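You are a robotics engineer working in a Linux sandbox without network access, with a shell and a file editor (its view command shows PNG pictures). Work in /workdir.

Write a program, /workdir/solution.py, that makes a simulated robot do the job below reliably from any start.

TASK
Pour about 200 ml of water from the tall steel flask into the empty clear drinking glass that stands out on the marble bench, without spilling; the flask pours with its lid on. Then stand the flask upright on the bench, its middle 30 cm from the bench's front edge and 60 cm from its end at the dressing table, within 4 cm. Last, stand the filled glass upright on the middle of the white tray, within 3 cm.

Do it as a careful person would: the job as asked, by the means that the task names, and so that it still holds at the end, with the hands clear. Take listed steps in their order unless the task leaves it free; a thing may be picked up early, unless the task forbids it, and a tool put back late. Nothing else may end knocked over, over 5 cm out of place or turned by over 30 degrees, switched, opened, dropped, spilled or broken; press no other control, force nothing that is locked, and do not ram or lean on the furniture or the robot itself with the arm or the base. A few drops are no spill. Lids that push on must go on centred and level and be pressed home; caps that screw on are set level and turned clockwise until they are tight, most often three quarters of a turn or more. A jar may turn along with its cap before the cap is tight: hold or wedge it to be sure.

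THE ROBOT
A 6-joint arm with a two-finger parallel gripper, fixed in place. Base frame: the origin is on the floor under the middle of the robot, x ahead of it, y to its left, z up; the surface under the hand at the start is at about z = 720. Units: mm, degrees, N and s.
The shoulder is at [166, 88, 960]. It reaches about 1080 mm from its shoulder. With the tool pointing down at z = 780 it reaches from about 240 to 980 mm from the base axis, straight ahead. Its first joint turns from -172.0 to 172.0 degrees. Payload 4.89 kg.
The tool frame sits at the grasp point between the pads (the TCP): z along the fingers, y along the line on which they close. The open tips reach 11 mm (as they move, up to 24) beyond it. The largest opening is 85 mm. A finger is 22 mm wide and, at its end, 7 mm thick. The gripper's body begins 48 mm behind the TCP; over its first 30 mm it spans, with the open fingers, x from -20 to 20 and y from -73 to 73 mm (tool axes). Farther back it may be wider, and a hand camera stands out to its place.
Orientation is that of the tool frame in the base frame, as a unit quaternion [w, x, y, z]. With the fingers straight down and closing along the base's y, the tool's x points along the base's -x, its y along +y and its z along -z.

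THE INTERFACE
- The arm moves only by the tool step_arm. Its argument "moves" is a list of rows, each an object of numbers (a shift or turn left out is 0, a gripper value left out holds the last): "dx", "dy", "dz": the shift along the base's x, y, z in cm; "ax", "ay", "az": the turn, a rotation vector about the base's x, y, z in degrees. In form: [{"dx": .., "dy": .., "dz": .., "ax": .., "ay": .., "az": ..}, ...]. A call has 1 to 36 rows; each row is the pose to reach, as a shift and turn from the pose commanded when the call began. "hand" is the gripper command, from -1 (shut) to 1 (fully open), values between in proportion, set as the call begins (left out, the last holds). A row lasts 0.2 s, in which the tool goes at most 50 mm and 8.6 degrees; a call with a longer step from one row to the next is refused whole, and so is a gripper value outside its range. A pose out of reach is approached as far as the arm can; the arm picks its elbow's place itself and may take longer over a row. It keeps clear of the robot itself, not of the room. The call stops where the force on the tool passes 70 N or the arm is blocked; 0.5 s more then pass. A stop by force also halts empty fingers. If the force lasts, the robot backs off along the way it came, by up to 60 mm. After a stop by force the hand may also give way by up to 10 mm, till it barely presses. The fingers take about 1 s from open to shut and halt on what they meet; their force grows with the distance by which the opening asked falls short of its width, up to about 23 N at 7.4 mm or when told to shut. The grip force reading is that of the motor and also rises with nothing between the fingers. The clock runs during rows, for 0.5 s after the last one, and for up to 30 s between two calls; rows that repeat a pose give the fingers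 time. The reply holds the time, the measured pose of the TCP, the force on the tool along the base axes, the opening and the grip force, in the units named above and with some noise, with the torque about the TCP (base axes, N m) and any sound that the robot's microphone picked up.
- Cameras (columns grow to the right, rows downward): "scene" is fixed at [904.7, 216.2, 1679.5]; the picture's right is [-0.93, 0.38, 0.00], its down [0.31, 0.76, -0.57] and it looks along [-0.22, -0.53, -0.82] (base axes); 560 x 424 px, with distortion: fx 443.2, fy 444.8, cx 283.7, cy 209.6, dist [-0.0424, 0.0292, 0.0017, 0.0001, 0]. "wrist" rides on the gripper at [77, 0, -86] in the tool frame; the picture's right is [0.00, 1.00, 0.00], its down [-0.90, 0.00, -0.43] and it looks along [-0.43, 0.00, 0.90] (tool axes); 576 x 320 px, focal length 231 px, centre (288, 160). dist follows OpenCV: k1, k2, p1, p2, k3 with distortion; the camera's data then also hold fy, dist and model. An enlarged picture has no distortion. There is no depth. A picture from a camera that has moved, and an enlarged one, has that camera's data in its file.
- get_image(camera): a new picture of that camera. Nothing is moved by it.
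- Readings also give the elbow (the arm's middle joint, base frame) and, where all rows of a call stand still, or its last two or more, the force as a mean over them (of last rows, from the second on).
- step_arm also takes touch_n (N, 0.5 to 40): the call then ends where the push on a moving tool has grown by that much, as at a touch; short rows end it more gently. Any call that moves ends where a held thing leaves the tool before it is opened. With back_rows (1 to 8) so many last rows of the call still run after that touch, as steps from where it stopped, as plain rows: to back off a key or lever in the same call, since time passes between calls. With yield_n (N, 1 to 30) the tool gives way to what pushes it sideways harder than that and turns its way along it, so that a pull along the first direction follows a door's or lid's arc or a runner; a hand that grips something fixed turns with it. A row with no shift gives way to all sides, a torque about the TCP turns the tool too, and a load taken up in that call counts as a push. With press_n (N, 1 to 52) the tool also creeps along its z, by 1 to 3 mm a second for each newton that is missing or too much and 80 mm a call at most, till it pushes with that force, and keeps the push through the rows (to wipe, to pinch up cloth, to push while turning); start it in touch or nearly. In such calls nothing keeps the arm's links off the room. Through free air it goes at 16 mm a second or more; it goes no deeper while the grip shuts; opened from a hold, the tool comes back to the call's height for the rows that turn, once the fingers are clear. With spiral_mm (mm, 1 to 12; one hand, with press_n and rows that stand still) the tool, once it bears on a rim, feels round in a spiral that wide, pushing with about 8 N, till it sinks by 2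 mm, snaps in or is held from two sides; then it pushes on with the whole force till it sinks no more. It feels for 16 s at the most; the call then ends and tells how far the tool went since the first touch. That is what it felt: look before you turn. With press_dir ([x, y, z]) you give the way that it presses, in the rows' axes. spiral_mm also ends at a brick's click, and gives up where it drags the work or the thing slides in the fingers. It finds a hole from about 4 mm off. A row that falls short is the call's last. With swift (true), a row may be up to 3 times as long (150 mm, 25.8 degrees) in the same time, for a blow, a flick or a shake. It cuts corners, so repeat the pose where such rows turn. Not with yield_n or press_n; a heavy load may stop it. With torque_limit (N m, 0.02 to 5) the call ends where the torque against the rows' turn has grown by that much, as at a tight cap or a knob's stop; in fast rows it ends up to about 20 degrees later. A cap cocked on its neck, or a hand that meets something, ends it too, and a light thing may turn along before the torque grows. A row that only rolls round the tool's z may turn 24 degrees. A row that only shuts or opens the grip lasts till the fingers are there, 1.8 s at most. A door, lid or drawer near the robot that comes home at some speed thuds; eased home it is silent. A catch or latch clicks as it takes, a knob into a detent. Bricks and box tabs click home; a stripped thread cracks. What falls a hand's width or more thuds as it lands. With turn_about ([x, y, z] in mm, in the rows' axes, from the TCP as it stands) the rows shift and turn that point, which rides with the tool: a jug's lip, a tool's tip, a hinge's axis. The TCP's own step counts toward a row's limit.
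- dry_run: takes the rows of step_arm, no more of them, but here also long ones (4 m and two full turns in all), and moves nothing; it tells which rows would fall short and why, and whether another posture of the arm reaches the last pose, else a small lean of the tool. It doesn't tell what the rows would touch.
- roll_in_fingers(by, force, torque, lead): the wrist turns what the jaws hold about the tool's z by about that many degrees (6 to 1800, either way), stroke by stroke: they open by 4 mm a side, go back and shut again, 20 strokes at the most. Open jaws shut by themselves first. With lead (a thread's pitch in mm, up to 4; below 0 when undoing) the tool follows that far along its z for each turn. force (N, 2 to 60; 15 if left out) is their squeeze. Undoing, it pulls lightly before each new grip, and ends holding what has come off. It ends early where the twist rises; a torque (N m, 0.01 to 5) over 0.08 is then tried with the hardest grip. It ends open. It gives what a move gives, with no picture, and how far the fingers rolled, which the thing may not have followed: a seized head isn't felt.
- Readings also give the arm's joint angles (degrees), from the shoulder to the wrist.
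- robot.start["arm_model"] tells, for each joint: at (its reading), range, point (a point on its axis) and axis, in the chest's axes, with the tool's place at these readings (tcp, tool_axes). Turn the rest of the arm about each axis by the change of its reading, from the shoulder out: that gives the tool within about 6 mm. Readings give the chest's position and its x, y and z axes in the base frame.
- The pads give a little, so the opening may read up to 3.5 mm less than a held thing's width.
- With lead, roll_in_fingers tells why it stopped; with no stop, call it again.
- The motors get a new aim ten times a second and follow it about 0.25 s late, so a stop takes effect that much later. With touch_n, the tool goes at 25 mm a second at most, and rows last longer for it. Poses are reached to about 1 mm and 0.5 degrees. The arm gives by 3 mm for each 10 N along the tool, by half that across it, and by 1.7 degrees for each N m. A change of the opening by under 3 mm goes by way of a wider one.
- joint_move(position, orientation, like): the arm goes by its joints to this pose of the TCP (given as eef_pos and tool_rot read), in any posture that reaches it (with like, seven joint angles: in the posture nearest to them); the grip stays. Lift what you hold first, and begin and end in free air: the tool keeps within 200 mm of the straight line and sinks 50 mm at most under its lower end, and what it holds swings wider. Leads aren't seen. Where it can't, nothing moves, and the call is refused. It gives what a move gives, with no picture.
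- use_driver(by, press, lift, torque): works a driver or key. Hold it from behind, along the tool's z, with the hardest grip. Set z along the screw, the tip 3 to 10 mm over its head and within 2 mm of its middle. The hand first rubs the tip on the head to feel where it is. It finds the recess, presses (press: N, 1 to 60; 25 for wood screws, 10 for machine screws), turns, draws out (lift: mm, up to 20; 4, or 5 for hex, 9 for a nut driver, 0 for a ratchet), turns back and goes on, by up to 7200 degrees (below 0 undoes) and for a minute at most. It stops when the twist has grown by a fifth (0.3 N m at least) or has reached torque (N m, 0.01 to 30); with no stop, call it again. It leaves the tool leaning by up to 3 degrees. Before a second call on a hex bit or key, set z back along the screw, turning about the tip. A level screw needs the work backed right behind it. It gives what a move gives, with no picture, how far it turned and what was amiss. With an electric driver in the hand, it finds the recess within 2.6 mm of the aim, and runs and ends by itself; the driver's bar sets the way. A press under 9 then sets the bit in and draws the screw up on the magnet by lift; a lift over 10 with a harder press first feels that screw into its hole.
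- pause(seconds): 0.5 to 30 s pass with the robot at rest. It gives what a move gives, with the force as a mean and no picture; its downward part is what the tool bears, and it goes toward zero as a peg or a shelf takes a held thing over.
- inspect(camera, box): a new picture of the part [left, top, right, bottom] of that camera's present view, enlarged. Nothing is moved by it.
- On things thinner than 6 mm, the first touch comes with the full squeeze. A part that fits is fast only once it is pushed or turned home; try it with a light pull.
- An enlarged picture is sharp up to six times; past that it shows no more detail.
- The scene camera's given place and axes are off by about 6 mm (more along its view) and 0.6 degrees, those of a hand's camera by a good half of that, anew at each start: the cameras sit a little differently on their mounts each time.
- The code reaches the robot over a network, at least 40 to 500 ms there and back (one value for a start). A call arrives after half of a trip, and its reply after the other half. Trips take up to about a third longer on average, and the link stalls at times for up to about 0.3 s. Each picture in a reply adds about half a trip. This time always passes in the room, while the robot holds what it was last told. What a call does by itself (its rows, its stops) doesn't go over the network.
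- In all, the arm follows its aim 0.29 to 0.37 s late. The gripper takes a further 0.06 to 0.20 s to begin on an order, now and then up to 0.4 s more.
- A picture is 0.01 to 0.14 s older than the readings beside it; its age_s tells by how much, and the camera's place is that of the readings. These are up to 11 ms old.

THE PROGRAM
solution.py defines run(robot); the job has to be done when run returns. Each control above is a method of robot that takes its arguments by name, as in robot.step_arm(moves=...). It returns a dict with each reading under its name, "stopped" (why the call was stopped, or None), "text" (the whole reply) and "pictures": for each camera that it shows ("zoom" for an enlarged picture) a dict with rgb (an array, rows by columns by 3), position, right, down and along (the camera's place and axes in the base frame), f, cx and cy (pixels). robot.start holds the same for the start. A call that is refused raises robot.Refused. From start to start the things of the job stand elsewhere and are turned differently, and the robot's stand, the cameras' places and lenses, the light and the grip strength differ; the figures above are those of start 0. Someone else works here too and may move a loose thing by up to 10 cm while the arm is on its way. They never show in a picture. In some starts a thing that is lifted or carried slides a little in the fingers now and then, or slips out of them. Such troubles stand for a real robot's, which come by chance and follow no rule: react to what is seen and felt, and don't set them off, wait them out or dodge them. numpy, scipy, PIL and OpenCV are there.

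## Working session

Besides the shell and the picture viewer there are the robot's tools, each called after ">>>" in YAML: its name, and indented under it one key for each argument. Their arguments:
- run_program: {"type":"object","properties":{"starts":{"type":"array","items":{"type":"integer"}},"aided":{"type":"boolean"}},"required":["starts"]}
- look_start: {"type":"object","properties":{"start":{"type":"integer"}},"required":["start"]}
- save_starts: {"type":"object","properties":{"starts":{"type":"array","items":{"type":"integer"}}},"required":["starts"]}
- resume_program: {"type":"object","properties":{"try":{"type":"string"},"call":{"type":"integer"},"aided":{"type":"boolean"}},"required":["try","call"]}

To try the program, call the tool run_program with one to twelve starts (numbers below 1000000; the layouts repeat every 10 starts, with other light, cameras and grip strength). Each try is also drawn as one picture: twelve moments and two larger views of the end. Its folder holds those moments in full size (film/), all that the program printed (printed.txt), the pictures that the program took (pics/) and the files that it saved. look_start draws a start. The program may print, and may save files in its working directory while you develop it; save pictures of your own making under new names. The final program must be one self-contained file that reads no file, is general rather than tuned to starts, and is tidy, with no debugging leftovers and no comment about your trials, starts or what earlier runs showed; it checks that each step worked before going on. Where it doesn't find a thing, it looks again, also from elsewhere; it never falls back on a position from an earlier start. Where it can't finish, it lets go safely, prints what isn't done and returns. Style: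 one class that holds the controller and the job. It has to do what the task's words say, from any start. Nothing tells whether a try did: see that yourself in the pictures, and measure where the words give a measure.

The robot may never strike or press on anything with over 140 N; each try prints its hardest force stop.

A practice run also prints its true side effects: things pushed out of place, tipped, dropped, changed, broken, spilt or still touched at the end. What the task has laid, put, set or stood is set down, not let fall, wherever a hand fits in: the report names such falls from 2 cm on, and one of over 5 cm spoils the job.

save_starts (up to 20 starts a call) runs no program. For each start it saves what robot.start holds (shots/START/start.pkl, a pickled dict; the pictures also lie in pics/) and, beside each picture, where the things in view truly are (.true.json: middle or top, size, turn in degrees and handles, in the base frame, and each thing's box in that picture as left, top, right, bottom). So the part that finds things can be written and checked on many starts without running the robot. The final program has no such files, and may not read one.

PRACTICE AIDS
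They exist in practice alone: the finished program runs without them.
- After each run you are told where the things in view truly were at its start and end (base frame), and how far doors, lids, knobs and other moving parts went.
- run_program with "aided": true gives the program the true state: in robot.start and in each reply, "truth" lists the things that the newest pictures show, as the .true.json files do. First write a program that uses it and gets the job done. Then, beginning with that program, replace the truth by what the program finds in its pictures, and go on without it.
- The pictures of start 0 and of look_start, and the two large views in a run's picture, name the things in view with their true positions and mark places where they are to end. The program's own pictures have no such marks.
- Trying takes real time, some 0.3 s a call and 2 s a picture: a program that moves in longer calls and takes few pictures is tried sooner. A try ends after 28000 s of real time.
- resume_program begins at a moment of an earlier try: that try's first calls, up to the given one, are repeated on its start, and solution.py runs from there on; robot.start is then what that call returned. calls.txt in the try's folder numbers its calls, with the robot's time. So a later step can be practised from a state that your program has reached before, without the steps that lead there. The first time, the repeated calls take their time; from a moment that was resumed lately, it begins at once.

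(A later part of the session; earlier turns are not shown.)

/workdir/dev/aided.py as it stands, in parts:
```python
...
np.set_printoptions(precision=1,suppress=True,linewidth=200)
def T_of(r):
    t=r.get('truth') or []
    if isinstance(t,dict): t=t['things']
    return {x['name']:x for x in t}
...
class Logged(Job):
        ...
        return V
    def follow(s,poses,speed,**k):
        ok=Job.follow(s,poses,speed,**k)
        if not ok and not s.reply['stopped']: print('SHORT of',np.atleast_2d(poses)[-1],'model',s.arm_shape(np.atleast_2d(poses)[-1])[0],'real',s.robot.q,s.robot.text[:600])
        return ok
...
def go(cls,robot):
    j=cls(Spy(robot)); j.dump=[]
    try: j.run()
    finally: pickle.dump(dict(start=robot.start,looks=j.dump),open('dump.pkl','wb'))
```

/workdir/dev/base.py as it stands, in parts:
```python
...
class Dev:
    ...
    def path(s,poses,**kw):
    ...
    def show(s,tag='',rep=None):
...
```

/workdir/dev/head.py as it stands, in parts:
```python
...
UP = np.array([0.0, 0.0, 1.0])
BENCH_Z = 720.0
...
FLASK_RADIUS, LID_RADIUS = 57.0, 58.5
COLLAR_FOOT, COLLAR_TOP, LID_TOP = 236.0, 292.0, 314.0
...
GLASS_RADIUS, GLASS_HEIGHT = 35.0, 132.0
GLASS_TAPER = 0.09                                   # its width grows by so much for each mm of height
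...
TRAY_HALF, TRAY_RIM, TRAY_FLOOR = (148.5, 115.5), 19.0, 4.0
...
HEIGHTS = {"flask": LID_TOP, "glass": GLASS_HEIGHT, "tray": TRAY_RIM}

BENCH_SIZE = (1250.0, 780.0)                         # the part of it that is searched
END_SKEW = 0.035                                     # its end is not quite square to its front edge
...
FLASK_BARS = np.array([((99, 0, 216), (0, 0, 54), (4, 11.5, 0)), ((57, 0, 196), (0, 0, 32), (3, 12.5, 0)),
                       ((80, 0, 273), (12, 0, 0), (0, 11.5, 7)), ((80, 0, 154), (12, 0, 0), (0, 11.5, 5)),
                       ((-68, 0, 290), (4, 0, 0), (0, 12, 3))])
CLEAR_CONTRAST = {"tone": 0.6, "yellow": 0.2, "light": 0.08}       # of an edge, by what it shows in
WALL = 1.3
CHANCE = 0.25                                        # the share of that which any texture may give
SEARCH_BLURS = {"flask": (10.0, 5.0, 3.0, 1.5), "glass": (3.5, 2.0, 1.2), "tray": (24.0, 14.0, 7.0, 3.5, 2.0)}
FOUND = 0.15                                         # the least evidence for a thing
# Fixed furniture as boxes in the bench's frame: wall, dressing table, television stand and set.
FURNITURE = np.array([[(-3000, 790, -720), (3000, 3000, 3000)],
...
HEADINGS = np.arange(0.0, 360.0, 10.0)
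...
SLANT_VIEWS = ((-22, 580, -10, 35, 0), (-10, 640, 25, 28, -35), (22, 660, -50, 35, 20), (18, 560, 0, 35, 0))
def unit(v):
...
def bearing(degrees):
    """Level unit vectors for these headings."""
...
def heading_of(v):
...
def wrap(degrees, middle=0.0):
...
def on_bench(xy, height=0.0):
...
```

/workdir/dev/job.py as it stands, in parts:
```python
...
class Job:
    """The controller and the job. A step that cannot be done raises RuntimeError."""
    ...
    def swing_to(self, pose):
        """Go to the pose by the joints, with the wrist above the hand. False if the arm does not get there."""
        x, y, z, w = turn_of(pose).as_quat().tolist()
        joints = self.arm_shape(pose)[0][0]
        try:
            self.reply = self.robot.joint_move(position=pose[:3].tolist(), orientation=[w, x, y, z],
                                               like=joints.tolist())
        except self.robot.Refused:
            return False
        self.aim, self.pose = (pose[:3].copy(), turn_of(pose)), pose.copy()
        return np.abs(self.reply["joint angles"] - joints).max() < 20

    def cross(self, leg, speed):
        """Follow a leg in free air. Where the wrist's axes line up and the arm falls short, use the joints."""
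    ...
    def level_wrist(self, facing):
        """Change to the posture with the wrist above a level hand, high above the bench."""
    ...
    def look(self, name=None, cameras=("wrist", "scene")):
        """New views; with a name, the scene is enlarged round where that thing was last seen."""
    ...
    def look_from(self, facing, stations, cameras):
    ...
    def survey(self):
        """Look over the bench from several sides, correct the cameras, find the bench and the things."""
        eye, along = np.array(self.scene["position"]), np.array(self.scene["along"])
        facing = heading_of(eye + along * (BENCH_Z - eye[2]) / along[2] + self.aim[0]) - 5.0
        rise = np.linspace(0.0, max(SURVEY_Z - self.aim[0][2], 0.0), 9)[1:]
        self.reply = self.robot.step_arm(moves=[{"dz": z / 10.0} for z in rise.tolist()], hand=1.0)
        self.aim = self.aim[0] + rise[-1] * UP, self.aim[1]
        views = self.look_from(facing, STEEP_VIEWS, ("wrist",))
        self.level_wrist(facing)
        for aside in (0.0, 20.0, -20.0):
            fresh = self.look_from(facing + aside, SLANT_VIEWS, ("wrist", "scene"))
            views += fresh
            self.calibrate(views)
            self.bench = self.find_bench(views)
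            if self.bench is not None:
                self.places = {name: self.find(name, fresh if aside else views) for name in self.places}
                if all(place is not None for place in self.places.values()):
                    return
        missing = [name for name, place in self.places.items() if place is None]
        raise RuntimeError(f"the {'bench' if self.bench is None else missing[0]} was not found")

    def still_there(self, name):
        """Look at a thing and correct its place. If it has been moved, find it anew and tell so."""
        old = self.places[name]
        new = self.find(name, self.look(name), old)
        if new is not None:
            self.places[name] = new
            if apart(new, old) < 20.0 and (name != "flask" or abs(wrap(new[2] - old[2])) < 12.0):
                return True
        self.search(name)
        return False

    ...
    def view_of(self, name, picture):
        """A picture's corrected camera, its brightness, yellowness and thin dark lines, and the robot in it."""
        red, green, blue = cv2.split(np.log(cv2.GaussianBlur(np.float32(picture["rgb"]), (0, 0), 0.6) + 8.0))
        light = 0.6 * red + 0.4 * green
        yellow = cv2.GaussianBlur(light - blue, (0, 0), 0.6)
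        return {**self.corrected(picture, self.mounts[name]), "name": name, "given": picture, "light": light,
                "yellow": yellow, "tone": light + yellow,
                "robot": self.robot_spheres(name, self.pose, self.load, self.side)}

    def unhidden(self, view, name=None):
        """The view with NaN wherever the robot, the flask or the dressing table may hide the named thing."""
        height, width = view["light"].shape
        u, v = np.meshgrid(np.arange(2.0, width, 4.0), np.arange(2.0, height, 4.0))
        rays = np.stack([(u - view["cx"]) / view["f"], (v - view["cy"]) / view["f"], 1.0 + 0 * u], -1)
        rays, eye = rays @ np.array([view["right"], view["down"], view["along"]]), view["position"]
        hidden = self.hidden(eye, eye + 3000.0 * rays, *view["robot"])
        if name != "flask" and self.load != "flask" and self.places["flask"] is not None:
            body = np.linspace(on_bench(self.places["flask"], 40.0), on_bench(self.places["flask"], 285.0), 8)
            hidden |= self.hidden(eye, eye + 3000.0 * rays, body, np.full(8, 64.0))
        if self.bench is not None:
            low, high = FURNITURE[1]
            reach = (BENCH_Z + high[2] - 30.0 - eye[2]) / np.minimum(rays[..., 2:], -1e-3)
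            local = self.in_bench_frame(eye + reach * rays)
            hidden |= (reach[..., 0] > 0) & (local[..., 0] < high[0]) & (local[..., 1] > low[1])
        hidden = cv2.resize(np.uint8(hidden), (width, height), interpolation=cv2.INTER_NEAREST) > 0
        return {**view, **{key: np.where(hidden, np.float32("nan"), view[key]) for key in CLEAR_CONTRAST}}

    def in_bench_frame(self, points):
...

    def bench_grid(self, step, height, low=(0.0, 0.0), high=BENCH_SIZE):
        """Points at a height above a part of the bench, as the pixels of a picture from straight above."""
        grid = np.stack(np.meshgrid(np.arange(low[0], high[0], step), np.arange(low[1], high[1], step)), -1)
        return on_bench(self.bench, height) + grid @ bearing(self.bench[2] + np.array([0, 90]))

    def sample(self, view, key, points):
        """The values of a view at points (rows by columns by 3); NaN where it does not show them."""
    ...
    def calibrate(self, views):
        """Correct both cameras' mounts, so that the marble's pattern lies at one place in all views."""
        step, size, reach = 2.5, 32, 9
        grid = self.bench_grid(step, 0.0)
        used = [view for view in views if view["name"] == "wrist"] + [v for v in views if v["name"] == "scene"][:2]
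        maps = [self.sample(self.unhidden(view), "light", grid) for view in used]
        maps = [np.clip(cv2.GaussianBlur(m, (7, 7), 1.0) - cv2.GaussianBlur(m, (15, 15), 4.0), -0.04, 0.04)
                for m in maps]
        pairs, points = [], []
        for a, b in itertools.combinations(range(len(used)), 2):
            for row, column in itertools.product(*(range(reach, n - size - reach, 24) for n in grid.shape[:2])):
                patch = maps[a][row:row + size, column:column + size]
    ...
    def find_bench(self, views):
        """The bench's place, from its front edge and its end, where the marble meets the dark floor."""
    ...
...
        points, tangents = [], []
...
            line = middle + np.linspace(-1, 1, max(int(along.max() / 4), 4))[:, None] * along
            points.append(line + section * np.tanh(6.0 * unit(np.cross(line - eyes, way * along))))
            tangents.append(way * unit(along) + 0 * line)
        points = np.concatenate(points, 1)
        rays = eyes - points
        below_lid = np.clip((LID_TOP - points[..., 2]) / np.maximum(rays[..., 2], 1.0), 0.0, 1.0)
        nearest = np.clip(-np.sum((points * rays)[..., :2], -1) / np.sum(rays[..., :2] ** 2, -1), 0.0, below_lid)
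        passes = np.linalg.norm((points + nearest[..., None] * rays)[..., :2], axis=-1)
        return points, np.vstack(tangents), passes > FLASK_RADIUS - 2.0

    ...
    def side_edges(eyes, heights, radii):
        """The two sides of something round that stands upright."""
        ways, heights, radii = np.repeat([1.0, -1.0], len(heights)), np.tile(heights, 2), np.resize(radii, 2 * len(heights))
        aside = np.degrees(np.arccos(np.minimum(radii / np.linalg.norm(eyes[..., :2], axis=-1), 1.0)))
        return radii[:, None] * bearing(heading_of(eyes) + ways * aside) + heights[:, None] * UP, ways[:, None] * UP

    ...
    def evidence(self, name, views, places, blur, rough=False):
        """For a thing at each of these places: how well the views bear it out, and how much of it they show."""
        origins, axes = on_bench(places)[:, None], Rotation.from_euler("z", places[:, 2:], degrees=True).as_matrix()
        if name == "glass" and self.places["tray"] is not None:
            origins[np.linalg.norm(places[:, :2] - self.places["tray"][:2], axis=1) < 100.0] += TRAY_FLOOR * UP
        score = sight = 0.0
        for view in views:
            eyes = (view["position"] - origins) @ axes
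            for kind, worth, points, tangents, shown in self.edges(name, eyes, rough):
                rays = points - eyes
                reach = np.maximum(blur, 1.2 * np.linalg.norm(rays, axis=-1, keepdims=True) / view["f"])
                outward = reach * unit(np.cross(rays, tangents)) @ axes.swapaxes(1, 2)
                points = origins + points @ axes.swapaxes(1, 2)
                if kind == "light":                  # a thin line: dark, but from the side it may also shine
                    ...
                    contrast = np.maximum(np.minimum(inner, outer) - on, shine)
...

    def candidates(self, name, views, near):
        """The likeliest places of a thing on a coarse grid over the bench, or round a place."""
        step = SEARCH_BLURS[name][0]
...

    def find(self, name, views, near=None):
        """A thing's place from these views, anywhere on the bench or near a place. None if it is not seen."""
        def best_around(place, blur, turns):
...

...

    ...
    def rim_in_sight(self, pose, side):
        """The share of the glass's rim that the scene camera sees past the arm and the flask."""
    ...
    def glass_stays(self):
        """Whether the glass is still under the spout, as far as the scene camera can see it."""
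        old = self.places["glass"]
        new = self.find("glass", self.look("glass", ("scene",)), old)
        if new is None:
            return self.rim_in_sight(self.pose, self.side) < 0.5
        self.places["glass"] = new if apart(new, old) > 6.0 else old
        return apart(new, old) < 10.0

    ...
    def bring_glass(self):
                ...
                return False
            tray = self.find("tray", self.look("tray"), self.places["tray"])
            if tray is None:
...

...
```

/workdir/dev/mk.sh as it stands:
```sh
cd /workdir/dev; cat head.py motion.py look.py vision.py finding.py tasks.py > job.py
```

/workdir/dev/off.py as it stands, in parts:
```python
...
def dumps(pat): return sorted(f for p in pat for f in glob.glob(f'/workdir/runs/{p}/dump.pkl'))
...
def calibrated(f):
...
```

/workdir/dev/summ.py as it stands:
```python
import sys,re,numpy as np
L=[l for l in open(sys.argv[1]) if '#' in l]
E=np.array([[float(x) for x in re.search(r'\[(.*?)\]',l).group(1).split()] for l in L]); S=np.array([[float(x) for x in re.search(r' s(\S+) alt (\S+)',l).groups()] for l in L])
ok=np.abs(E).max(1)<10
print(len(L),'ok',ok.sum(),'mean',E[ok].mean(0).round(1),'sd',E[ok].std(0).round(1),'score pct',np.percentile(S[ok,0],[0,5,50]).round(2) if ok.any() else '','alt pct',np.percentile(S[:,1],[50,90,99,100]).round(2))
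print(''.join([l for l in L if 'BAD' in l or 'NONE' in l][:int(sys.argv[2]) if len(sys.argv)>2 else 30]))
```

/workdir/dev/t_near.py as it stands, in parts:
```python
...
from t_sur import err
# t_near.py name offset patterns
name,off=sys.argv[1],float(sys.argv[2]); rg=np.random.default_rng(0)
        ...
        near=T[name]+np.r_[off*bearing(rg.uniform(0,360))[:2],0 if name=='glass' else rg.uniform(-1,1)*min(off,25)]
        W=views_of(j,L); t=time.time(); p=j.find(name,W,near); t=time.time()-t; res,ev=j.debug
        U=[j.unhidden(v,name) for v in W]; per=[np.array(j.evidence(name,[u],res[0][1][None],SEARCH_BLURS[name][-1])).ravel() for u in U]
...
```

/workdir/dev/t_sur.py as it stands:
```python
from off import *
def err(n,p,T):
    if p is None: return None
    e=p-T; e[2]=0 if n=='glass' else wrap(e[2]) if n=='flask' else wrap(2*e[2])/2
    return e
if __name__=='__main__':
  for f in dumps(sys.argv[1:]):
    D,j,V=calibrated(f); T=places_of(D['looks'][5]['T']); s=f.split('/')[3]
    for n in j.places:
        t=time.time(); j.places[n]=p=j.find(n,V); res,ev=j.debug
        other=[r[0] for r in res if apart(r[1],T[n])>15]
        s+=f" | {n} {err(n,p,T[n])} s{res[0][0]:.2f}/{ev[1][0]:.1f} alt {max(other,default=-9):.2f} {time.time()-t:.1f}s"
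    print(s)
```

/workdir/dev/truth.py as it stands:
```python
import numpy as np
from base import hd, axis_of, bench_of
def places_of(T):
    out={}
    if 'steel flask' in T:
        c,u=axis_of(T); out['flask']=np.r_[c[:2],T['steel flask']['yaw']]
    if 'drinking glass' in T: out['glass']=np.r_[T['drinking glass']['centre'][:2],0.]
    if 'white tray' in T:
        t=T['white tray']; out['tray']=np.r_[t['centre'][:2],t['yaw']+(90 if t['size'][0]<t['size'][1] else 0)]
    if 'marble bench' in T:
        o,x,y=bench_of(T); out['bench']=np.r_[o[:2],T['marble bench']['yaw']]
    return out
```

```bash
cd /workdir/dev && cat > finding.py <<'E'

    # ------------------------------------------------------------------ finding the things

    @staticmethod
    def bar_edges(eyes):
        """The outlines of handle and spout, and which of their points the flask's body leaves in sight."""
        points, tangents = [], []
        for (middle, along, section), way in itertools.product(FLASK_BARS, (1, -1)):
            line = middle + np.linspace(-1, 1, max(int(along.max() / 4), 4))[:, None] * along
            points.append(line + section * np.tanh(6.0 * unit(np.cross(line - eyes, way * along))))
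            tangents.append(way * unit(along) + 0 * line)
        points = np.concatenate(points, 1)
        rays = eyes - points
        below_lid = np.clip((LID_TOP - points[..., 2]) / np.maximum(rays[..., 2], 1.0), 0.0, 1.0)
        nearest = np.clip(-np.sum((points * rays)[..., :2], -1) / np.sum(rays[..., :2] ** 2, -1), 0.0, below_lid)
        passes = np.linalg.norm((points + nearest[..., None] * rays)[..., :2], axis=-1)
        return points, np.vstack(tangents), passes > FLASK_RADIUS - 2.0

    @staticmethod
    def side_edges(eyes, heights, radii):
        """The two sides of something round that stands upright."""
        ways = np.repeat([1.0, -1.0], len(heights))
        heights, radii = np.resize(heights, len(ways)), np.resize(radii, len(ways))
        aside = np.degrees(np.arccos(radii / np.maximum(np.linalg.norm(eyes[..., :2], axis=-1), radii)))
        return radii[:, None] * bearing(heading_of(eyes) + ways * aside) + heights[:, None] * UP, ways[:, None] * UP

    def edges(self, name, eyes, rough):
        """A thing's edges in its own frame: what they show in, worth, points, directions, which are in sight.

        Seen from the eye, the thing lies to the left of an edge. Rough edges are fewer.
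        """
        radial = bearing(HEADINGS[::3 if rough else 1])
        steep = unit(eyes - HEIGHTS[name] * UP)[..., 2] > 0.4
        if name == "glass":
            rim = GLASS_RADIUS * radial + GLASS_HEIGHT * UP, np.cross(UP, radial), True
            if steep.all():
                return [("light", 1.0, *rim)]
            down = np.linspace(8.0, 44.0, 6)
            wall = self.side_edges(eyes, GLASS_HEIGHT - down, GLASS_RADIUS - 1.3 - down * GLASS_TAPER / 2)
            return [("light", np.where(steep[:, 0], 1.0, 0.6), *rim), ("light", 0.5, *wall, ~steep)]
        if name == "flask":
            front = bearing(heading_of(eyes) + np.linspace(-55.0, 55.0, 10))
            collar = np.linspace(COLLAR_FOOT + 7.0, COLLAR_TOP - 7.0, 5)
            edges = [("yellow", 0.2, LID_RADIUS * radial + LID_TOP * UP, np.cross(UP, radial), steep),
                     ("tone", 0.15, FLASK_RADIUS * front + COLLAR_FOOT * UP, np.cross(UP, front), True),
                     ("tone", 0.15, *self.side_edges(eyes, collar, FLASK_RADIUS), True)]
            return edges if rough else edges + [("tone", 0.7, *self.bar_edges(eyes))]
        count = 3 if rough else 12
        outward = bearing(np.repeat([0.0, 90.0, 180.0, 270.0], count))
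        along = np.cross(UP, outward)
        points = (outward + np.tile(np.linspace(-0.8, 0.8, count), 4)[:, None] * along) * (*TRAY_HALF, 0.0)
        return [("yellow", 1.0, points + TRAY_RIM * UP, along, True)]

    def evidence(self, name, views, places, blur=2.0, rough=False):
        """For a thing at each of these places: how well the views bear it out, and how much of it they show."""
        origins, axes = on_bench(places)[:, None], Rotation.from_euler("z", places[:, 2:], degrees=True).as_matrix()
        if name == "glass" and self.places["tray"] is not None:
            origins[np.linalg.norm(places[:, :2] - self.places["tray"][:2], axis=1) < 100.0] += TRAY_FLOOR * UP
        score = sight = 0.0
        for view in views:
            eyes = (view["position"] - origins) @ axes
            for key, worth, points, tangents, shown in self.edges(name, eyes, rough):
                rays = points - eyes
                reach = np.maximum(blur, 1.2 * np.linalg.norm(rays, axis=-1, keepdims=True) / view["f"])
                outward = reach * unit(np.cross(rays, tangents)) @ axes.swapaxes(1, 2)
                points = origins + points @ axes.swapaxes(1, 2)
                if key == "light":                   # a thin line: dark, but from the side it may also shine
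                    inner, on, outer = (self.sample(view, key, points + step * outward) for step in (-2.0, 0.0, 2.0))
                    shine = (on - np.maximum(inner, outer)) * (unit(rays)[..., 2] > -0.4)
                    contrast = np.maximum(np.minimum(inner, outer) - on, shine)
                else:
                    contrast = self.sample(view, key, points + outward) - self.sample(view, key, points - outward)
                shown = shown & ~np.isnan(contrast)
                strength = np.clip(contrast / CLEAR_CONTRAST[key], -0.3, 1.0)
                score += worth * np.where(shown, strength - CHANCE, 0.0).mean(1)
                sight += worth * shown.mean(1)
        return score, sight

    def candidates(self, name, views, near):
        """The likeliest places of a thing on a coarse grid over the bench, or round a place."""
        step, blur = COARSE_SEARCH[name]
        middle = None if near is None else self.in_bench_frame(on_bench(near))[:2]
        grid = self.bench_grid(step, *(() if near is None else (middle - 130.0, middle + 130.0)))
        score = np.full(grid.shape[:2], -np.inf)
        for heading in np.arange(0.0, 180.0, 12.0) if name == "tray" else (0.0,):
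            for rows in np.array_split(np.arange(len(grid)), grid.size // 20000 + 1):
                places = grid[rows].reshape(-1, 3) * (1, 1, 0) + (0, 0, heading)
                found = self.evidence(name, views, places, blur, rough=True)[0]
                score[rows] = np.maximum(score[rows], found.reshape(len(rows), -1))
        peaks = score == cv2.dilate(score, np.ones((5, 5), np.uint8))
        return grid[peaks][np.argsort(-score[peaks])[:8], :2]

    def find(self, name, views, near=None):
        """A thing's place from these views, anywhere on the bench or near a place. None if it is not seen."""
        def best_around(place, blur, turns):
            turns = (0.0,) if name == "glass" else turns
            places = place + np.array(list(itertools.product(*[0.7 * blur * np.array([0, -1, 1])] * 2, turns)))
            score, sight = self.evidence(name, views, places, blur)
            if near is not None:                     # what the views leave open stays as it was
                off = np.c_[places[:, :2] - near[:2], wrap(places[:, 2] - near[2])]
                score = score - 0.04 * np.tanh(np.linalg.norm(off, axis=1) / 15.0)
            best = score.argmax()
            return score[best], sight[best], places[best]

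        def refined(place):
            for blur in blurs:
                for _ in range(4):
                    old = place
                    score, sight, place = best_around(place, blur, (0.0, -0.6 * blur, 0.6 * blur))
                    if np.array_equal(place, old):
                        break
            return score, sight, place

        views, blurs = [self.unhidden(view, name) for view in views], FINE_SEARCH[name]
        starts = [best_around(np.r_[xy, 0.0], blurs[0], HEADINGS)[2] for xy in self.candidates(name, views, near)]
        results = sorted(map(refined, starts + ([] if near is None else [near])), key=lambda result: -result[0])  # DEBUG
        self.debug = results  # DEBUG
        score, sight, place = max(map(refined, starts + ([] if near is None else [near])), key=lambda fit: fit[0])
        return place if score > 0.08 + 0.12 * sight else None
E
python - <<'E'
h=open('head.py').read()
a=h.index("SEARCH_BLURS"); b=h.index('# Fixed furniture')
h=h[:a]+'''# Searching, in mm: the coarse grid's step and blur, then the blurs of the ever finer fits.
COARSE_SEARCH = {"flask": (10.0, 10.0), "glass": (3.0, 2.0), "tray": (24.0, 24.0)}
FINE_SEARCH = {"flask": (5.0, 3.0, 1.5), "glass": (2.0, 1.2), "tray": (14.0, 7.0, 3.5, 2.0)}
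'''+h[b:]
h=h.replace('WALL = 1.3\n','').replace('BENCH_SIZE = (1250.0, 780.0)','BENCH_SIZE = (1050.0, 780.0)')
open('head.py','w').write(h)
v=open('vision.py').read()
v=v.replace('def bench_grid(self, step, height, low','def bench_grid(self, step, low').replace('on_bench(self.bench, height) + grid','on_bench(self.bench) + grid').replace('self.bench_grid(step, 0.0)','self.bench_grid(step)')
v=v.replace('Points at a height above a part of the bench','Points on a part of the bench')
v=v.replace("its brightness, yellowness and thin dark lines, and","its brightness, yellowness and their sum, and")
v=v.replace('''            hidden |= self.hidden(eye, eye + 3000.0 * rays, body, np.full(8, 64.0))''','''            hidden |= self.hidden(eye, eye + max(drop - HEIGHTS.get(name, 0.0), 1.0) * sinking, body, np.full(8, 64.0))''')
v=v.replace('''        hidden = self.hidden(eye, eye + 3000.0 * rays, *view["robot"])
''','''        sinking, drop = rays / np.maximum(-rays[..., 2:], 1e-3), eye[2] - BENCH_Z
        hidden = self.hidden(eye, eye + 3000.0 * rays, *view["robot"])
''')
v=v.replace('''            reach = (BENCH_Z + high[2] - 30.0 - eye[2]) / np.minimum(rays[..., 2:], -1e-3)
            local = self.in_bench_frame(eye + reach * rays)
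            hidden |= (reach[..., 0] > 0) & (local[..., 0] < high[0]) & (local[..., 1] > low[1])
''','''            local = self.in_bench_frame(eye + max(drop - high[2] + 30.0, 0.0) * sinking)
            hidden |= (local[..., 0] < high[0]) & (local[..., 1] > low[1])
''')
open('vision.py','w').write(v)
l=open('look.py').read()
a=l.index('        self.level_wrist(facing)'); b=l.index('        missing =')
l=l[:a]+'''        self.bench = self.find_bench(views)
        if self.bench is not None:
            facing = heading_of(self.bench_grid(50.0).mean((0, 1)))
        self.level_wrist(facing)
        for aside in (0.0, 20.0, -20.0):
            fresh = self.look_from(facing + aside, SLANT_VIEWS, ("wrist", "scene"))
            views += fresh
            self.bench = self.find_bench(views)
            if self.bench is not None:
                self.calibrate(views)
                self.bench = self.find_bench(views)
            if self.bench is not None:
                for name in self.places:
                    self.places[name] = self.find(name, fresh if aside else views)
                if all(place is not None for place in self.places.values()):
                    return
'''+l[b:]
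l=l.replace('''    def still_there(self, name):''','''    def look_again(self, name, cameras=("wrist", "scene")):
        """A thing's place now: the old one if that is out of sight, None if the thing is gone from there."""
        old, views = self.places[name], self.look(name, cameras)
        new = self.find(name, views, old)
        if new is None and self.evidence(name, [self.unhidden(view, name) for view in views], old[None])[1][0] < 0.45:
            return old
        return new

    def still_there(self, name):''').replace('''        old = self.places[name]
        new = self.find(name, self.look(name), old)
        if new is not None:''','''        old, new = self.places[name], self.look_again(name)
        if new is not None:''')
open('look.py','w').write(l)
t=open('tasks.py').read()
t=t.replace('''        old = self.places["glass"]
        new = self.find("glass", self.look("glass", ("scene",)), old)
        if new is None:
            return self.rim_in_sight(self.pose, self.side) < 0.5
''','''        old, new = self.places["glass"], self.look_again("glass", ("scene",))
        if new is None:
            return False
''').replace('''tray = self.find("tray", self.look("tray"), self.places["tray"])''','''tray = self.look_again("tray")''')
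open('tasks.py','w').write(t)
for f in ('t_near.py','t_sur.py'):
    s=open(f).read()
    s=s.replace('res,ev=j.debug','res=[(a,c) for a,b,c in j.debug]; ev=None,[j.debug[0][1]]').replace('SEARCH_BLURS','FINE_SEARCH')
    open(f,'w').write(s)
E
sed -i 's/score, sight, place = max(map(refined, starts + (\[\] if near is None else \[near\])), key=lambda fit: fit\[0\])/score, sight, place = results[0]/' finding.py
sh mk.sh; rm -f /workdir/runs/*/cal.pkl
cat > /tmp/w.py <<'E'
import sys; sys.path.insert(0,'/workdir/dev')
from off import *
import job
data=[]
for f in dumps(['019*']):
    D,j,V=calibrated(f); T=places_of(D['looks'][5]['T']); j.places={n:T[n] for n in j.places}
    data.append(([j.unhidden(v,'tray') for v in V[:4]+V[4::2]],T['tray']))
for h in (13,16,19):
  for d in (-4,-3,-2,-1,0,1):
    job.TRAY_RIM=h; job.TRAY_HALF=(148.5+d,115.5+d); print(h,d,np.mean([j.evidence('tray',u,p[None],2)[0][0] for u,p in data]).round(2),end=' | ')
  print()
E
python /tmp/w.py
```

```text
13 -4 0.28 | 13 -3 0.94 | 13 -2 1.71 | 13 -1 2.47 | 13 0 3.11 | 13 1 3.51 | 
16 -4 0.5 | 16 -3 1.17 | 16 -2 1.94 | 16 -1 2.69 | 16 0 3.28 | 16 1 3.61 | 
19 -4 0.79 | 19 -3 1.27 | 19 -2 1.83 | 19 -1 2.44 | 19 0 2.98 | 19 1 3.37 | 
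```

```bash
cd /workdir/dev && sed -i 's/for h in (13,16,19)/for h in (11,14,17,19)/; s/for d in (-4,-3,-2,-1,0,1)/for d in (0,1,2,3,4,5)/' /tmp/w.py && python /tmp/w.py; python - <<'E'
import pickle
for r in ('019_start30','019_start31','019_start33'):
    D=pickle.load(open(f'/workdir/runs/{r}/dump.pkl','rb')); print(D['looks'][5]['T']['white tray'])
E
```

```text
11 0 2.74 | 11 1 3.17 | 11 2 3.45 | 11 3 3.62 | 11 4 3.66 | 11 5 3.55 | 
14 0 3.23 | 14 1 3.59 | 14 2 3.75 | 14 3 3.81 | 14 4 3.8 | 14 5 3.72 | 
17 0 3.22 | 17 1 3.56 | 17 2 3.72 | 17 3 3.78 | 17 4 3.78 | 17 5 3.72 | 
19 0 2.98 | 19 1 3.37 | 19 2 3.6 | 19 3 3.69 | 19 4 3.7 | 19 5 3.66 | 
{'name': 'white tray', 'centre': [1027.0, -339.0, 729.0], 'size': [231.0, 297.0, 19.0], 'yaw': -152.0, 'tilt': 0, 'foot_top_z': [720.0, 739.0]}
{'name': 'white tray', 'centre': [879.0, -300.0, 729.0], 'size': [231.0, 297.0, 19.0], 'yaw': -134.0, 'tilt': 0, 'foot_top_z': [720.0, 739.0]}
{'name': 'white tray', 'centre': [998.0, -433.0, 729.0], 'size': [231.0, 297.0, 19.0], 'yaw': -150.0, 'tilt': 0, 'foot_top_z': [720.0, 739.0]}
```

```bash
cd /workdir/dev && sed -i 's/^TRAY_HALF, TRAY_RIM, TRAY_FLOOR = .*/TRAY_HALF, TRAY_RIM, TRAY_FLOOR = (151.0, 118.0), 16.0, 4.0/' head.py && sh mk.sh && (python t_sur.py '019*' '018*' > /tmp/o1 & (python t_near.py tray 5 '019*' '018*' >/tmp/o2;  python t_near.py glass 95 '019*' '018*' >/tmp/o3; python t_near.py flask 5 '019*' '018*' >/tmp/o4); wait; cut -c1-200 /tmp/o1; for i in 2 3 4; do python summ.py /tmp/o$i; done); cat /workdir/solution.py
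```

```text
018_start20 | flask [-2.1  1.   0. ] s4.15/9.2 alt 0.61 3.7s | glass [-0.3 -0.6  0. ] s4.51/6.6 alt 0.48 7.0s | tray [-1.1  0.3 -0.1] s3.24/5.0 alt 0.91 2.0s
018_start21 | flask [-0.4  0.9  1. ] s4.85/8.5 alt 0.60 4.6s | glass [0.3 1.3 0. ] s5.48/8.0 alt 0.63 7.2s | tray [ 0.4  0.2 -0.2] s5.57/7.5 alt 0.42 2.0s
018_start22 | flask [-1.3 -0.8 -1. ] s5.18/10.4 alt 0.08 3.9s | glass [ 0.5 -1.2  0. ] s4.17/6.0 alt 1.42 4.6s | tray [-1.8 -2.1  0. ] s5.47/7.3 alt 0.15 1.6s
018_start23 | flask [-2.2  1.3  1.2] s5.41/10.8 alt -0.11 3.5s | glass [-1.  -0.6  0. ] s5.58/8.0 alt 0.55 4.2s | tray [-4.  -0.7  0. ] s5.90/8.5 alt 0.90 1.8s
018_start24 | flask [ 1.5 -0.6 -0.8] s5.06/10.9 alt 0.14 2.9s | glass [ 1.  -0.2  0. ] s5.90/8.0 alt 0.58 3.7s | tray [0.7 0.4 1.2] s4.99/8.1 alt 0.47 1.5s
018_start25 | flask [-2.   0.8  0.9] s5.32/10.8 alt 0.67 3.2s | glass [-1.5  0.8  0. ] s4.59/6.4 alt 0.91 4.5s | tray [-3.2 -0.2  0. ] s5.30/7.3 alt 1.54 2.3s
018_start26 | flask [ 1.6  0.3 15. ] s2.22/4.8 alt 0.42 5.1s | glass [ 0.1 -0.2  0. ] s5.65/8.0 alt 1.23 5.2s | tray [-0.6  1.9 -1.1] s7.30/9.8 alt 0.75 1.7s
018_start27 | flask [0.8 1.2 0.2] s2.51/6.0 alt 0.80 4.4s | glass [0.4 0.2 0. ] s4.61/7.3 alt 1.05 4.7s | tray [-3.1  0.3 -0.1] s4.81/9.1 alt 1.14 1.7s
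018_start28 | flask [ 0.1 -1.1 -0.1] s2.65/5.1 alt 0.19 3.6s | glass [-1.2  0.7  0. ] s5.20/7.8 alt 1.88 4.4s | tray [-2.4  4.2  1. ] s5.01/7.7 alt 1.73 1.9s
018_start29 | flask [ 1.9  2.4 -0.1] s4.05/9.0 alt 0.27 4.3s | glass [0.8 0.6 0. ] s5.10/7.1 alt 0.84 5.1s | tray [-1.4 -1.2  0. ] s6.74/9.1 alt 0.45 1.6s
019_start30 | flask [-0.2  0.9  1.2] s5.90/10.6 alt 0.24 4.3s | glass [-0.3  0.3  0. ] s5.55/7.6 alt 1.08 4.6s | tray [-0.7  0.9  1.1] s5.65/8.3 alt 1.00 1.8s
019_start31 | flask [-2.1 -2.3  0.1] s4.12/8.9 alt -0.12 4.2s | glass [-2.3 -1.1  0. ] s5.21/8.7 alt 0.45 4.9s | tray [-2.7 -0.   0.3] s6.09/8.3 alt 0.04 2.2s
019_start32 | flask [ 0.2  0.3 -1.1] s5.16/9.3 alt 0.17 4.5s | glass [0.7 0.  0. ] s4.95/7.1 alt 1.66 5.0s | tray [-1.5  0.2 -1. ] s6.31/8.4 alt 0.19 1.9s
019_start33 | flask [ 0.9 -1.6  0. ] s4.37/8.0 alt 0.38 4.2s | glass [ 0.7 -0.1  0. ] s6.23/8.5 alt 0.66 5.1s | tray [-1.   1.3  0. ] s6.72/9.8 alt 0.96 2.2s
019_start34 | flask [ 0.2 -0.6 -1.1] s4.65/10.9 alt 0.17 5.1s | glass [0.9 0.6 0. ] s4.81/7.4 alt 0.87 4.2s | tray [0.3 1.8 0. ] s3.75/6.5 alt 0.56 1.5s
019_start35 | flask [-1.2  1.7  1. ] s3.40/7.9 alt 0.35 5.0s | glass [0.  1.4 0. ] s4.86/6.9 alt 1.03 5.1s | tray [-2.3  2.9  0.3] s5.82/8.2 alt 1.77 2.1s
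019_start36 | flask [-1.4  0.3  1.1] s4.12/7.1 alt 0.24 2.9s | glass [-0.6 -0.9  0. ] s5.70/8.1 alt 1.53 4.5s | tray [-2.1 -0.1 -1.1] s7.17/9.6 alt -0.05 1.7s
019_start37 | flask [-0.1  0.3  0.2] s4.82/10.8 alt 0.37 4.8s | glass [ 0.1 -0.3  0. ] s4.36/6.6 alt 0.67 5.2s | tray [-3.  -0.2 -0.1] s4.23/7.6 alt 0.86 1.8s
019_start38 | flask [ 0.1  1.7 -3.1] s2.09/4.1 alt 0.29 4.3s | glass [-0.3  1.1  0. ] s4.51/7.1 alt 2.32 5.0s | tray [-0.8  1.6  0.3] s5.05/8.0 alt 0.75 1.3s
019_start39 | flask [-0.4 -0.2 -2. ] s3.79/8.0 alt 0.08 3.3s | glass [0.1 0.  0. ] s5.00/7.1 alt 0.91 3.9s | tray [-0.8 -0.9 -1.2] s5.87/7.9 alt 2.88 1.3s
52 ok 52 mean [-0.4  0.8  0.1] sd [1.8 1.6 0.6] score pct [0.13 0.36 0.66] alt pct [0.04 0.21 0.3  0.31]
018_start20 #154 z832 glass [9.7 5.8 1.5] s0.13 alt 0.07 0.00/0.00 0.15/0.31 0.2s BAD 

182 ok 182 mean [0.1 0.1 0. ] sd [1.  0.9 0. ] score pct [0.23 0.43 0.7 ] alt pct [-0.01  0.06  0.14  0.21]

150 ok 150 mean [ 0.1 -0.2 -0.1] sd [1.1 1.5 1.2] score pct [0.19 0.39 0.78] alt pct [0.05 0.2  0.34 0.41]
018_start28 #153 z1190  [ 1.2 -7.7 -5.1] s0.32 alt -0.04 0.00/0.00 0.33/0.60 0.7s BAD 

import sys; sys.path.insert(0,'/workdir/dev')
import aided
def run(robot): aided.go(aided.Aided,robot)
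```

```bash
cd /workdir/dev && python - <<'E'
s=open('aided.py').read()
s=s.replace("def T_of(r):","import builtins\nLOG=[]\ndef print(*a): LOG.append(' '.join(str(x) for x in a))\ndef T_of(r):",1)
s=s.replace("""    def follow(s,poses""","""    def find(s,name,views,near=None):
        t=time.process_time(); p=Job.find(s,name,views,near); T=places_of(s.robot.T)
        print('      find',name,p,'near',near,'score %.2f/%.2f'%s.debug[0][:2],'cpu %.1f'%(time.process_time()-t),('err',p-T[name]) if name in T and p is not None else '')
        return p
    def calibrate(s,v):
        Job.calibrate(s,v); n=np.linalg.norm(s.debug[1],axis=1); print('      cal',len(n),np.median(n).round(2),s.mounts,'bench',s.bench)
    def follow(s,poses""",1)
s=s.replace("""    finally: pickle.dump(""","""    finally: open('log.txt','w').write('\\n'.join(LOG)); builtins.print('calls',j.robot.n,'t',j.reply['t']); pickle.dump(""")
open('aided.py','w').write(s)
E
cat > /workdir/solution.py <<'E'
import sys; sys.path.insert(0,'/workdir/dev')
import aided
def run(robot): aided.go(aided.Logged,robot)
E
python fake.py 0 2>&1 | tail -3; df -h /workdir | tail -1; du -sh /workdir/runs
```

```text
    plan_serve 0.1s [38.0, [1027.0, -339.0, 804.0, 320.0, 0.0, 0.0]]
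Done: 192 ml poured, the flask at its place, the glass on the tray.
    sim 339 s, 119 calls, cpu 1.6
/dev/vda        252G  3.2G   78G   4% /
1.8G	/workdir/runs
```

>>> run_program:
  starts: [40,41,42,43,44,45,46,47,48,49]

```text
start 40: the program ran to its end; ended at 456 s after 184 calls; force stops 0; side effects: none; picture: runs/020_start40/film.png
truly, at the start (base frame, mm): steel flask middle [631.0, -515.0, 866.0], turned 167.0 degrees; drinking glass middle [739.0, -122.0, 786.0], turned -9.0 degrees; marble bench top [605.0, -456.0, 720.0], turned -135.0 degrees; white tray middle [1027.0, -339.0, 729.0], turned -152.0 degrees
truly, at the end (base frame, mm): steel flask middle [538.0, -401.0, 866.0], turned -119.0 degrees; drinking glass middle [1029.0, -336.0, 790.0], turned -29.0 degrees; marble bench top [605.0, -456.0, 720.0], turned -135.0 degrees; white tray middle [1027.0, -338.0, 729.0], turned -152.0 degrees; flask lid middle [546.0, -388.0, 1012.0], turned -119.0 degrees
Done: 192 ml poured, the flask at its place, the glass on the tray.
calls 184 t 455.1

start 41: the program ran to its end; ended at 465 s after 180 calls; force stops 0; side effects: none; picture: runs/020_start41/film.png
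truly, at the start (base frame, mm): steel flask middle [604.0, -434.0, 866.0], turned 165.0 degrees; drinking glass middle [698.0, -145.0, 786.0], turned 58.0 degrees; marble bench top [569.0, -562.0, 720.0], turned -135.0 degrees; white tray middle [879.0, -301.0, 729.0], turned -134.0 degrees; flask lid middle [619.0, -438.0, 1012.0], turned 165.0 degrees
truly, at the end (base frame, mm): steel flask middle [500.0, -511.0, 866.0], turned -117.0 degrees; drinking glass middle [879.0, -299.0, 790.0], turned 49.0 degrees; marble bench top [569.0, -562.0, 720.0], turned -135.0 degrees; white tray middle [879.0, -301.0, 729.0], turned -134.0 degrees; flask lid middle [507.0, -497.0, 1012.0], turned -117.0 degrees
truly, parts that move: top chest drawer slides from 0 (shut) to 343 (open) mm: 0 at the start, 0 to 0 on the way, 0 at the end
Done: 186 ml poured, the flask at its place, the glass on the tray.
calls 180 t 462.9

start 42: the program ran to its end; ended at 576 s after 211 calls; force stops 0; side effects: none; picture: runs/020_start42/film.png
truly, at the start (base frame, mm): steel flask middle [533.0, -567.0, 866.0], turned 135.0 degrees; drinking glass middle [629.0, -124.0, 786.0], turned -145.0 degrees; marble bench top [534.0, -456.0, 720.0], turned -135.0 degrees; white tray middle [838.0, -262.0, 729.0], turned 30.0 degrees; flask lid middle [544.0, -578.0, 1012.0], turned 135.0 degrees
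truly, at the end (base frame, mm): steel flask middle [465.0, -384.0, 866.0], turned -175.0 degrees; drinking glass middle [838.0, -261.0, 790.0], turned 165.0 degrees; marble bench top [534.0, -456.0, 720.0], turned -135.0 degrees; white tray middle [838.0, -262.0, 729.0], turned 31.0 degrees; flask lid middle [481.0, -382.0, 1012.0], turned -175.0 degrees
Done: 212 ml poured, the flask at its place, the glass on the tray.
calls 211 t 571.9

start 43: the program ran to its end; ended at 465 s after 160 calls; force stops 0; side effects: none; picture: runs/020_start43/film.png
truly, at the start (base frame, mm): steel flask middle [636.0, -682.0, 866.0], turned -170.0 degrees; drinking glass middle [660.0, -290.0, 786.0], turned 6.0 degrees; marble bench top [605.0, -527.0, 720.0], turned -135.0 degrees; white tray middle [998.0, -433.0, 729.0], turned -150.0 degrees
truly, at the end (base frame, mm): steel flask middle [537.0, -467.0, 866.0], turned -113.0 degrees; drinking glass middle [997.0, -430.0, 790.0], turned 20.0 degrees; marble bench top [605.0, -527.0, 720.0], turned -135.0 degrees; white tray middle [998.0, -433.0, 729.0], turned -150.0 degrees; flask lid middle [544.0, -453.0, 1012.0], turned -113.0 degrees
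Done: 205 ml poured, the flask at its place, the glass on the tray.
calls 160 t 461.5

start 44: the program ran to its end; ended at 508 s after 184 calls; force stops 0; side effects: none; picture: runs/020_start44/film.png
truly, at the start (base frame, mm): steel flask middle [828.0, -388.0, 866.0], turned -124.0 degrees; drinking glass middle [530.0, -164.0, 786.0], turned 93.0 degrees; marble bench top [700.0, -395.0, 720.0], turned -90.0 degrees; white tray middle [907.0, 67.0, 729.0], turned -10.0 degrees; flask lid middle [837.0, -375.0, 1012.0], turned -124.0 degrees
truly, at the end (base frame, mm): steel flask middle [605.0, -403.0, 866.0], turned -96.0 degrees; drinking glass middle [905.0, 68.0, 790.0], turned 136.0 degrees; marble bench top [700.0, -395.0, 720.0], turned -90.0 degrees; white tray middle [907.0, 67.0, 729.0], turned -10.0 degrees
Done: 194 ml poured, the flask at its place, the glass on the tray.
calls 184 t 502.2

start 45: the program ran to its end; ended at 479 s after 184 calls; force stops 0; side effects: none; picture: runs/020_start45/film.png
truly, at the start (base frame, mm): steel flask middle [871.0, -251.0, 866.0], turned 156.0 degrees; drinking glass middle [478.0, -28.0, 786.0], turned 171.0 degrees; marble bench top [600.0, -295.0, 720.0], turned -90.0 degrees; white tray middle [821.0, 78.0, 729.0], turned -147.0 degrees
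truly, at the end (base frame, mm): steel flask middle [516.0, -281.0, 866.0], turned 34.0 degrees; drinking glass middle [821.0, 80.0, 790.0], turned 96.0 degrees; marble bench top [600.0, -295.0, 720.0], turned -90.0 degrees; white tray middle [821.0, 78.0, 729.0], turned -147.0 degrees; flask lid middle [503.0, -290.0, 1012.0], turned 34.0 degrees
Done: 217 ml poured, the flask at its place, the glass on the tray.
calls 184 t 477.4

start 46: the program ran to its end; ended at 546 s after 198 calls; force stops 0; side effects: none; picture: runs/020_start46/film.png
truly, at the start (base frame, mm): steel flask middle [824.0, -569.0, 866.0], turned -75.0 degrees; drinking glass middle [660.0, -117.0, 786.0], turned 101.0 degrees; marble bench top [605.0, -456.0, 720.0], turned -135.0 degrees; white tray middle [933.0, -270.0, 729.0], turned -131.0 degrees
truly, at the end (base frame, mm): steel flask middle [538.0, -398.0, 866.0], turned -115.0 degrees; drinking glass middle [933.0, -271.0, 790.0], turned 71.0 degrees; marble bench top [605.0, -456.0, 720.0], turned -135.0 degrees; white tray middle [933.0, -270.0, 729.0], turned -131.0 degrees; flask lid middle [544.0, -384.0, 1012.0], turned -115.0 degrees
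Done: 201 ml poured, the flask at its place, the glass on the tray.
calls 198 t 543.0

start 47: the program ran to its end; ended at 417 s after 167 calls; force stops 0; side effects: none; picture: runs/020_start47/film.png
truly, at the start (base frame, mm): steel flask middle [809.0, -357.0, 866.0], turned 138.0 degrees; drinking glass middle [507.0, 8.0, 786.0], turned 13.0 degrees; marble bench top [650.0, -245.0, 720.0], turned -90.0 degrees; white tray middle [910.0, 171.0, 729.0], turned -62.0 degrees; flask lid middle [821.0, -367.0, 1012.0], turned 138.0 degrees
truly, at the end (base frame, mm): steel flask middle [545.0, -245.0, 866.0], turned 174.0 degrees; drinking glass middle [908.0, 169.0, 790.0], turned 18.0 degrees; marble bench top [650.0, -245.0, 720.0], turned -90.0 degrees; white tray middle [910.0, 171.0, 729.0], turned -62.0 degrees; flask lid middle [561.0, -246.0, 1012.0], turned 174.0 degrees
Done: 210 ml poured, the flask at its place, the glass on the tray.
calls 167 t 416.2

start 48: the program ran to its end; ended at 434 s after 178 calls; force stops 0; side effects: none; picture: runs/020_start48/film.png
truly, at the start (base frame, mm): steel flask middle [473.0, -631.0, 866.0], turned -119.0 degrees; drinking glass middle [671.0, -227.0, 786.0], turned 104.0 degrees; marble bench top [569.0, -562.0, 720.0], turned -135.0 degrees; white tray middle [945.0, -237.0, 729.0], turned -134.0 degrees; flask lid middle [481.0, -618.0, 1012.0], turned -119.0 degrees
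truly, at the end (base frame, mm): steel flask middle [504.0, -492.0, 866.0], turned -134.0 degrees; drinking glass middle [945.0, -236.0, 790.0], turned 105.0 degrees; white tray middle [945.0, -237.0, 729.0], turned -134.0 degrees
truly, parts that move: top chest drawer slides from 0 (shut) to 343 (open) mm: 0 at the start, 0 to 0 on the way, 0 at the end; middle chest drawer slides from 0 (shut) to 343 (open) mm: 0 at the start, 0 to 0 on the way, 0 at the end
Done: 208 ml poured, the flask at its place, the glass on the tray.
calls 178 t 432.9

start 49: the program ran to its end; ended at 375 s after 152 calls; force stops 0; side effects: none; picture: runs/020_start49/film.png
truly, at the start (base frame, mm): steel flask middle [879.0, 212.0, 866.0], turned 125.0 degrees; drinking glass middle [607.0, 185.0, 786.0], turned 94.0 degrees; marble bench top [845.0, 145.0, 720.0], turned -45.0 degrees; white tray middle [700.0, 557.0, 729.0], turned -83.0 degrees
truly, at the end (base frame, mm): steel flask middle [768.0, 88.0, 866.0], turned 114.0 degrees; drinking glass middle [700.0, 556.0, 790.0], turned 94.0 degrees; marble bench top [845.0, 145.0, 720.0], turned -45.0 degrees; white tray middle [700.0, 557.0, 729.0], turned -83.0 degrees
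Done: 206 ml poured, the flask at its place, the glass on the tray.
calls 152 t 373.9
```

```bash
cd /workdir && ls runs/020_start44 && cat runs/020_start44/printed.txt | head && grep -hE "find|>>|<<|cal " runs/020_start44/log.txt | cut -c1-220 | head -70
```

```text
calls.txt
dump.pkl
film
film.png
log.txt
pics
printed.txt
solution.py
Done: 194 ml poured, the flask at its place, the glass on the tray.
calls 184 t 502.2
      cal 968 0.45 {'wrist': array([ 0.7,  3.2, -0.2, -0.1,  0.2,  0.2]), 'scene': array([ 0.9, -2.4, -9.8,  0.1, -0.4,  0.2])} bench [308.7 206.4 269.8]
      find flask [ 837.5 -376.   234.8] near None score 4.83/10.01 cpu 3.4 
      find glass [ 529.2 -165.3    0. ] near None score 5.49/7.56 cpu 3.9 
      find tray [907.5  67.9  80. ] near None score 5.03/7.73 cpu 1.6 
<< plan_hook (1, 0)
>> take ('flask',)
      find flask [ 836.5 -376.   236. ] near [ 837.5 -376.   234.8] score 0.85/1.89 cpu 0.7 
<< still_there True
      find flask [ 837.4 -377.4  235.1] near [ 836.5 -376.   236. ] score 0.92/1.97 cpu 0.5 
<< still_there True
      find flask [ 837.4 -376.   235.4] near [ 837.4 -377.4  235.1] score 0.88/1.80 cpu 0.5 
<< still_there True
>> search ('flask',)
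      find flask [ 837.  -377.1  235.4] near [ 837.4 -376.   235.4] score 1.56/3.80 cpu 1.4 
<< search None
<< take False
<< plan_hook (1, 0)
>> take ('flask',)
      find flask [ 837.3 -376.6  235.1] near [ 837.  -377.1  235.4] score 0.89/1.87 cpu 0.5 
<< still_there True
      find flask [ 837.7 -376.6  235.1] near [ 837.3 -376.6  235.1] score 0.94/1.97 cpu 0.5 
<< still_there True
      find flask [ 837.3 -376.6  235.1] near [ 837.7 -376.6  235.1] score 0.86/1.79 cpu 0.6 
<< still_there True
<< take True
<< plan_pour (np.float64(72.99999999999989), np.float64(290.0))
      find glass [ 529.6 -165.2    0. ] near [ 529.2 -165.3    0. ] score 0.58/0.78 cpu 0.1 
<< glass_stays True
<< felt_lip [-154.6  -79.5  -14.6]
<< felt_lip [-154.6  -79.5  -14.6]
      find glass [ 529.6 -165.2    0. ] near [ 529.2 -165.3    0. ] score 0.54/0.72 cpu 0.1 
<< glass_stays True
<< felt_lip [-154.8  -81.5  -14.9]
      find glass [ 529.6 -164.3    0. ] near [ 529.2 -165.3    0. ] score 0.43/0.58 cpu 0.1 
<< glass_stays True
<< felt_lip [-154.8  -81.5  -17.8]
      find glass [ 529.6 -164.3    0. ] near [ 529.2 -165.3    0. ] score 0.43/0.58 cpu 0.1 
<< glass_stays True
<< felt_lip [-154.4  -80.8  -18.2]
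      find glass [ 529.6 -164.3    0. ] near [ 529.2 -165.3    0. ] score 0.43/0.58 cpu 0.1 
<< glass_stays True
<< felt_lip [-154.4  -81.9  -19.2]
      find glass [ 529.6 -164.3    0. ] near [ 529.2 -165.3    0. ] score 0.43/0.58 cpu 0.1 
<< glass_stays True
<< felt_lip [-153.5  -81.4  -18.4]
      find glass [ 529.6 -164.3    0. ] near [ 529.2 -165.3    0. ] score 0.43/0.58 cpu 0.1 
<< glass_stays True
<< felt_lip [-154.6  -81.1  -19.1]
      find glass [ 529.6 -164.3    0. ] near [ 529.2 -165.3    0. ] score 0.43/0.58 cpu 0.0 
<< glass_stays True
<< felt_lip [-153.9  -80.9  -15.5]
      find glass [ 529.6 -164.3    0. ] near [ 529.2 -165.3    0. ] score 0.43/0.58 cpu 0.1 
<< glass_stays True
<< felt_lip [-154.3  -81.8  -17.8]
      find glass [ 529.6 -164.3    0. ] near [ 529.2 -165.3    0. ] score 0.43/0.58 cpu 0.1 
<< glass_stays True
<< plan_stand (45.0, array([ 612.2, -382.6,  260. ]))
>> set_down ()
<< set_down None
      find flask [ 608.4 -388.6  263.3] near [ 612.2 -382.6  260. ] score 0.91/2.01 cpu 0.8 
<< still_there True
      find tray [907.5  67.9  80. ] near [907.5  67.9  80. ] score 0.59/1.00 cpu 0.1 
<< still_there True
>> take ('glass',)
      find glass [ 529.6 -165.2    0. ] near [ 529.2 -165.3    0. ] score 0.75/1.00 cpu 0.2 
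<< still_there True
      find glass [ 529.6 -165.2    0. ] near [ 529.6 -165.2    0. ] score 1.12/2.10 cpu 0.3 
<< still_there True
      find glass [ 529.6 -165.2    0. ] near [ 529.6 -165.2    0. ] score 0.98/1.96 cpu 0.2 
<< still_there True
```

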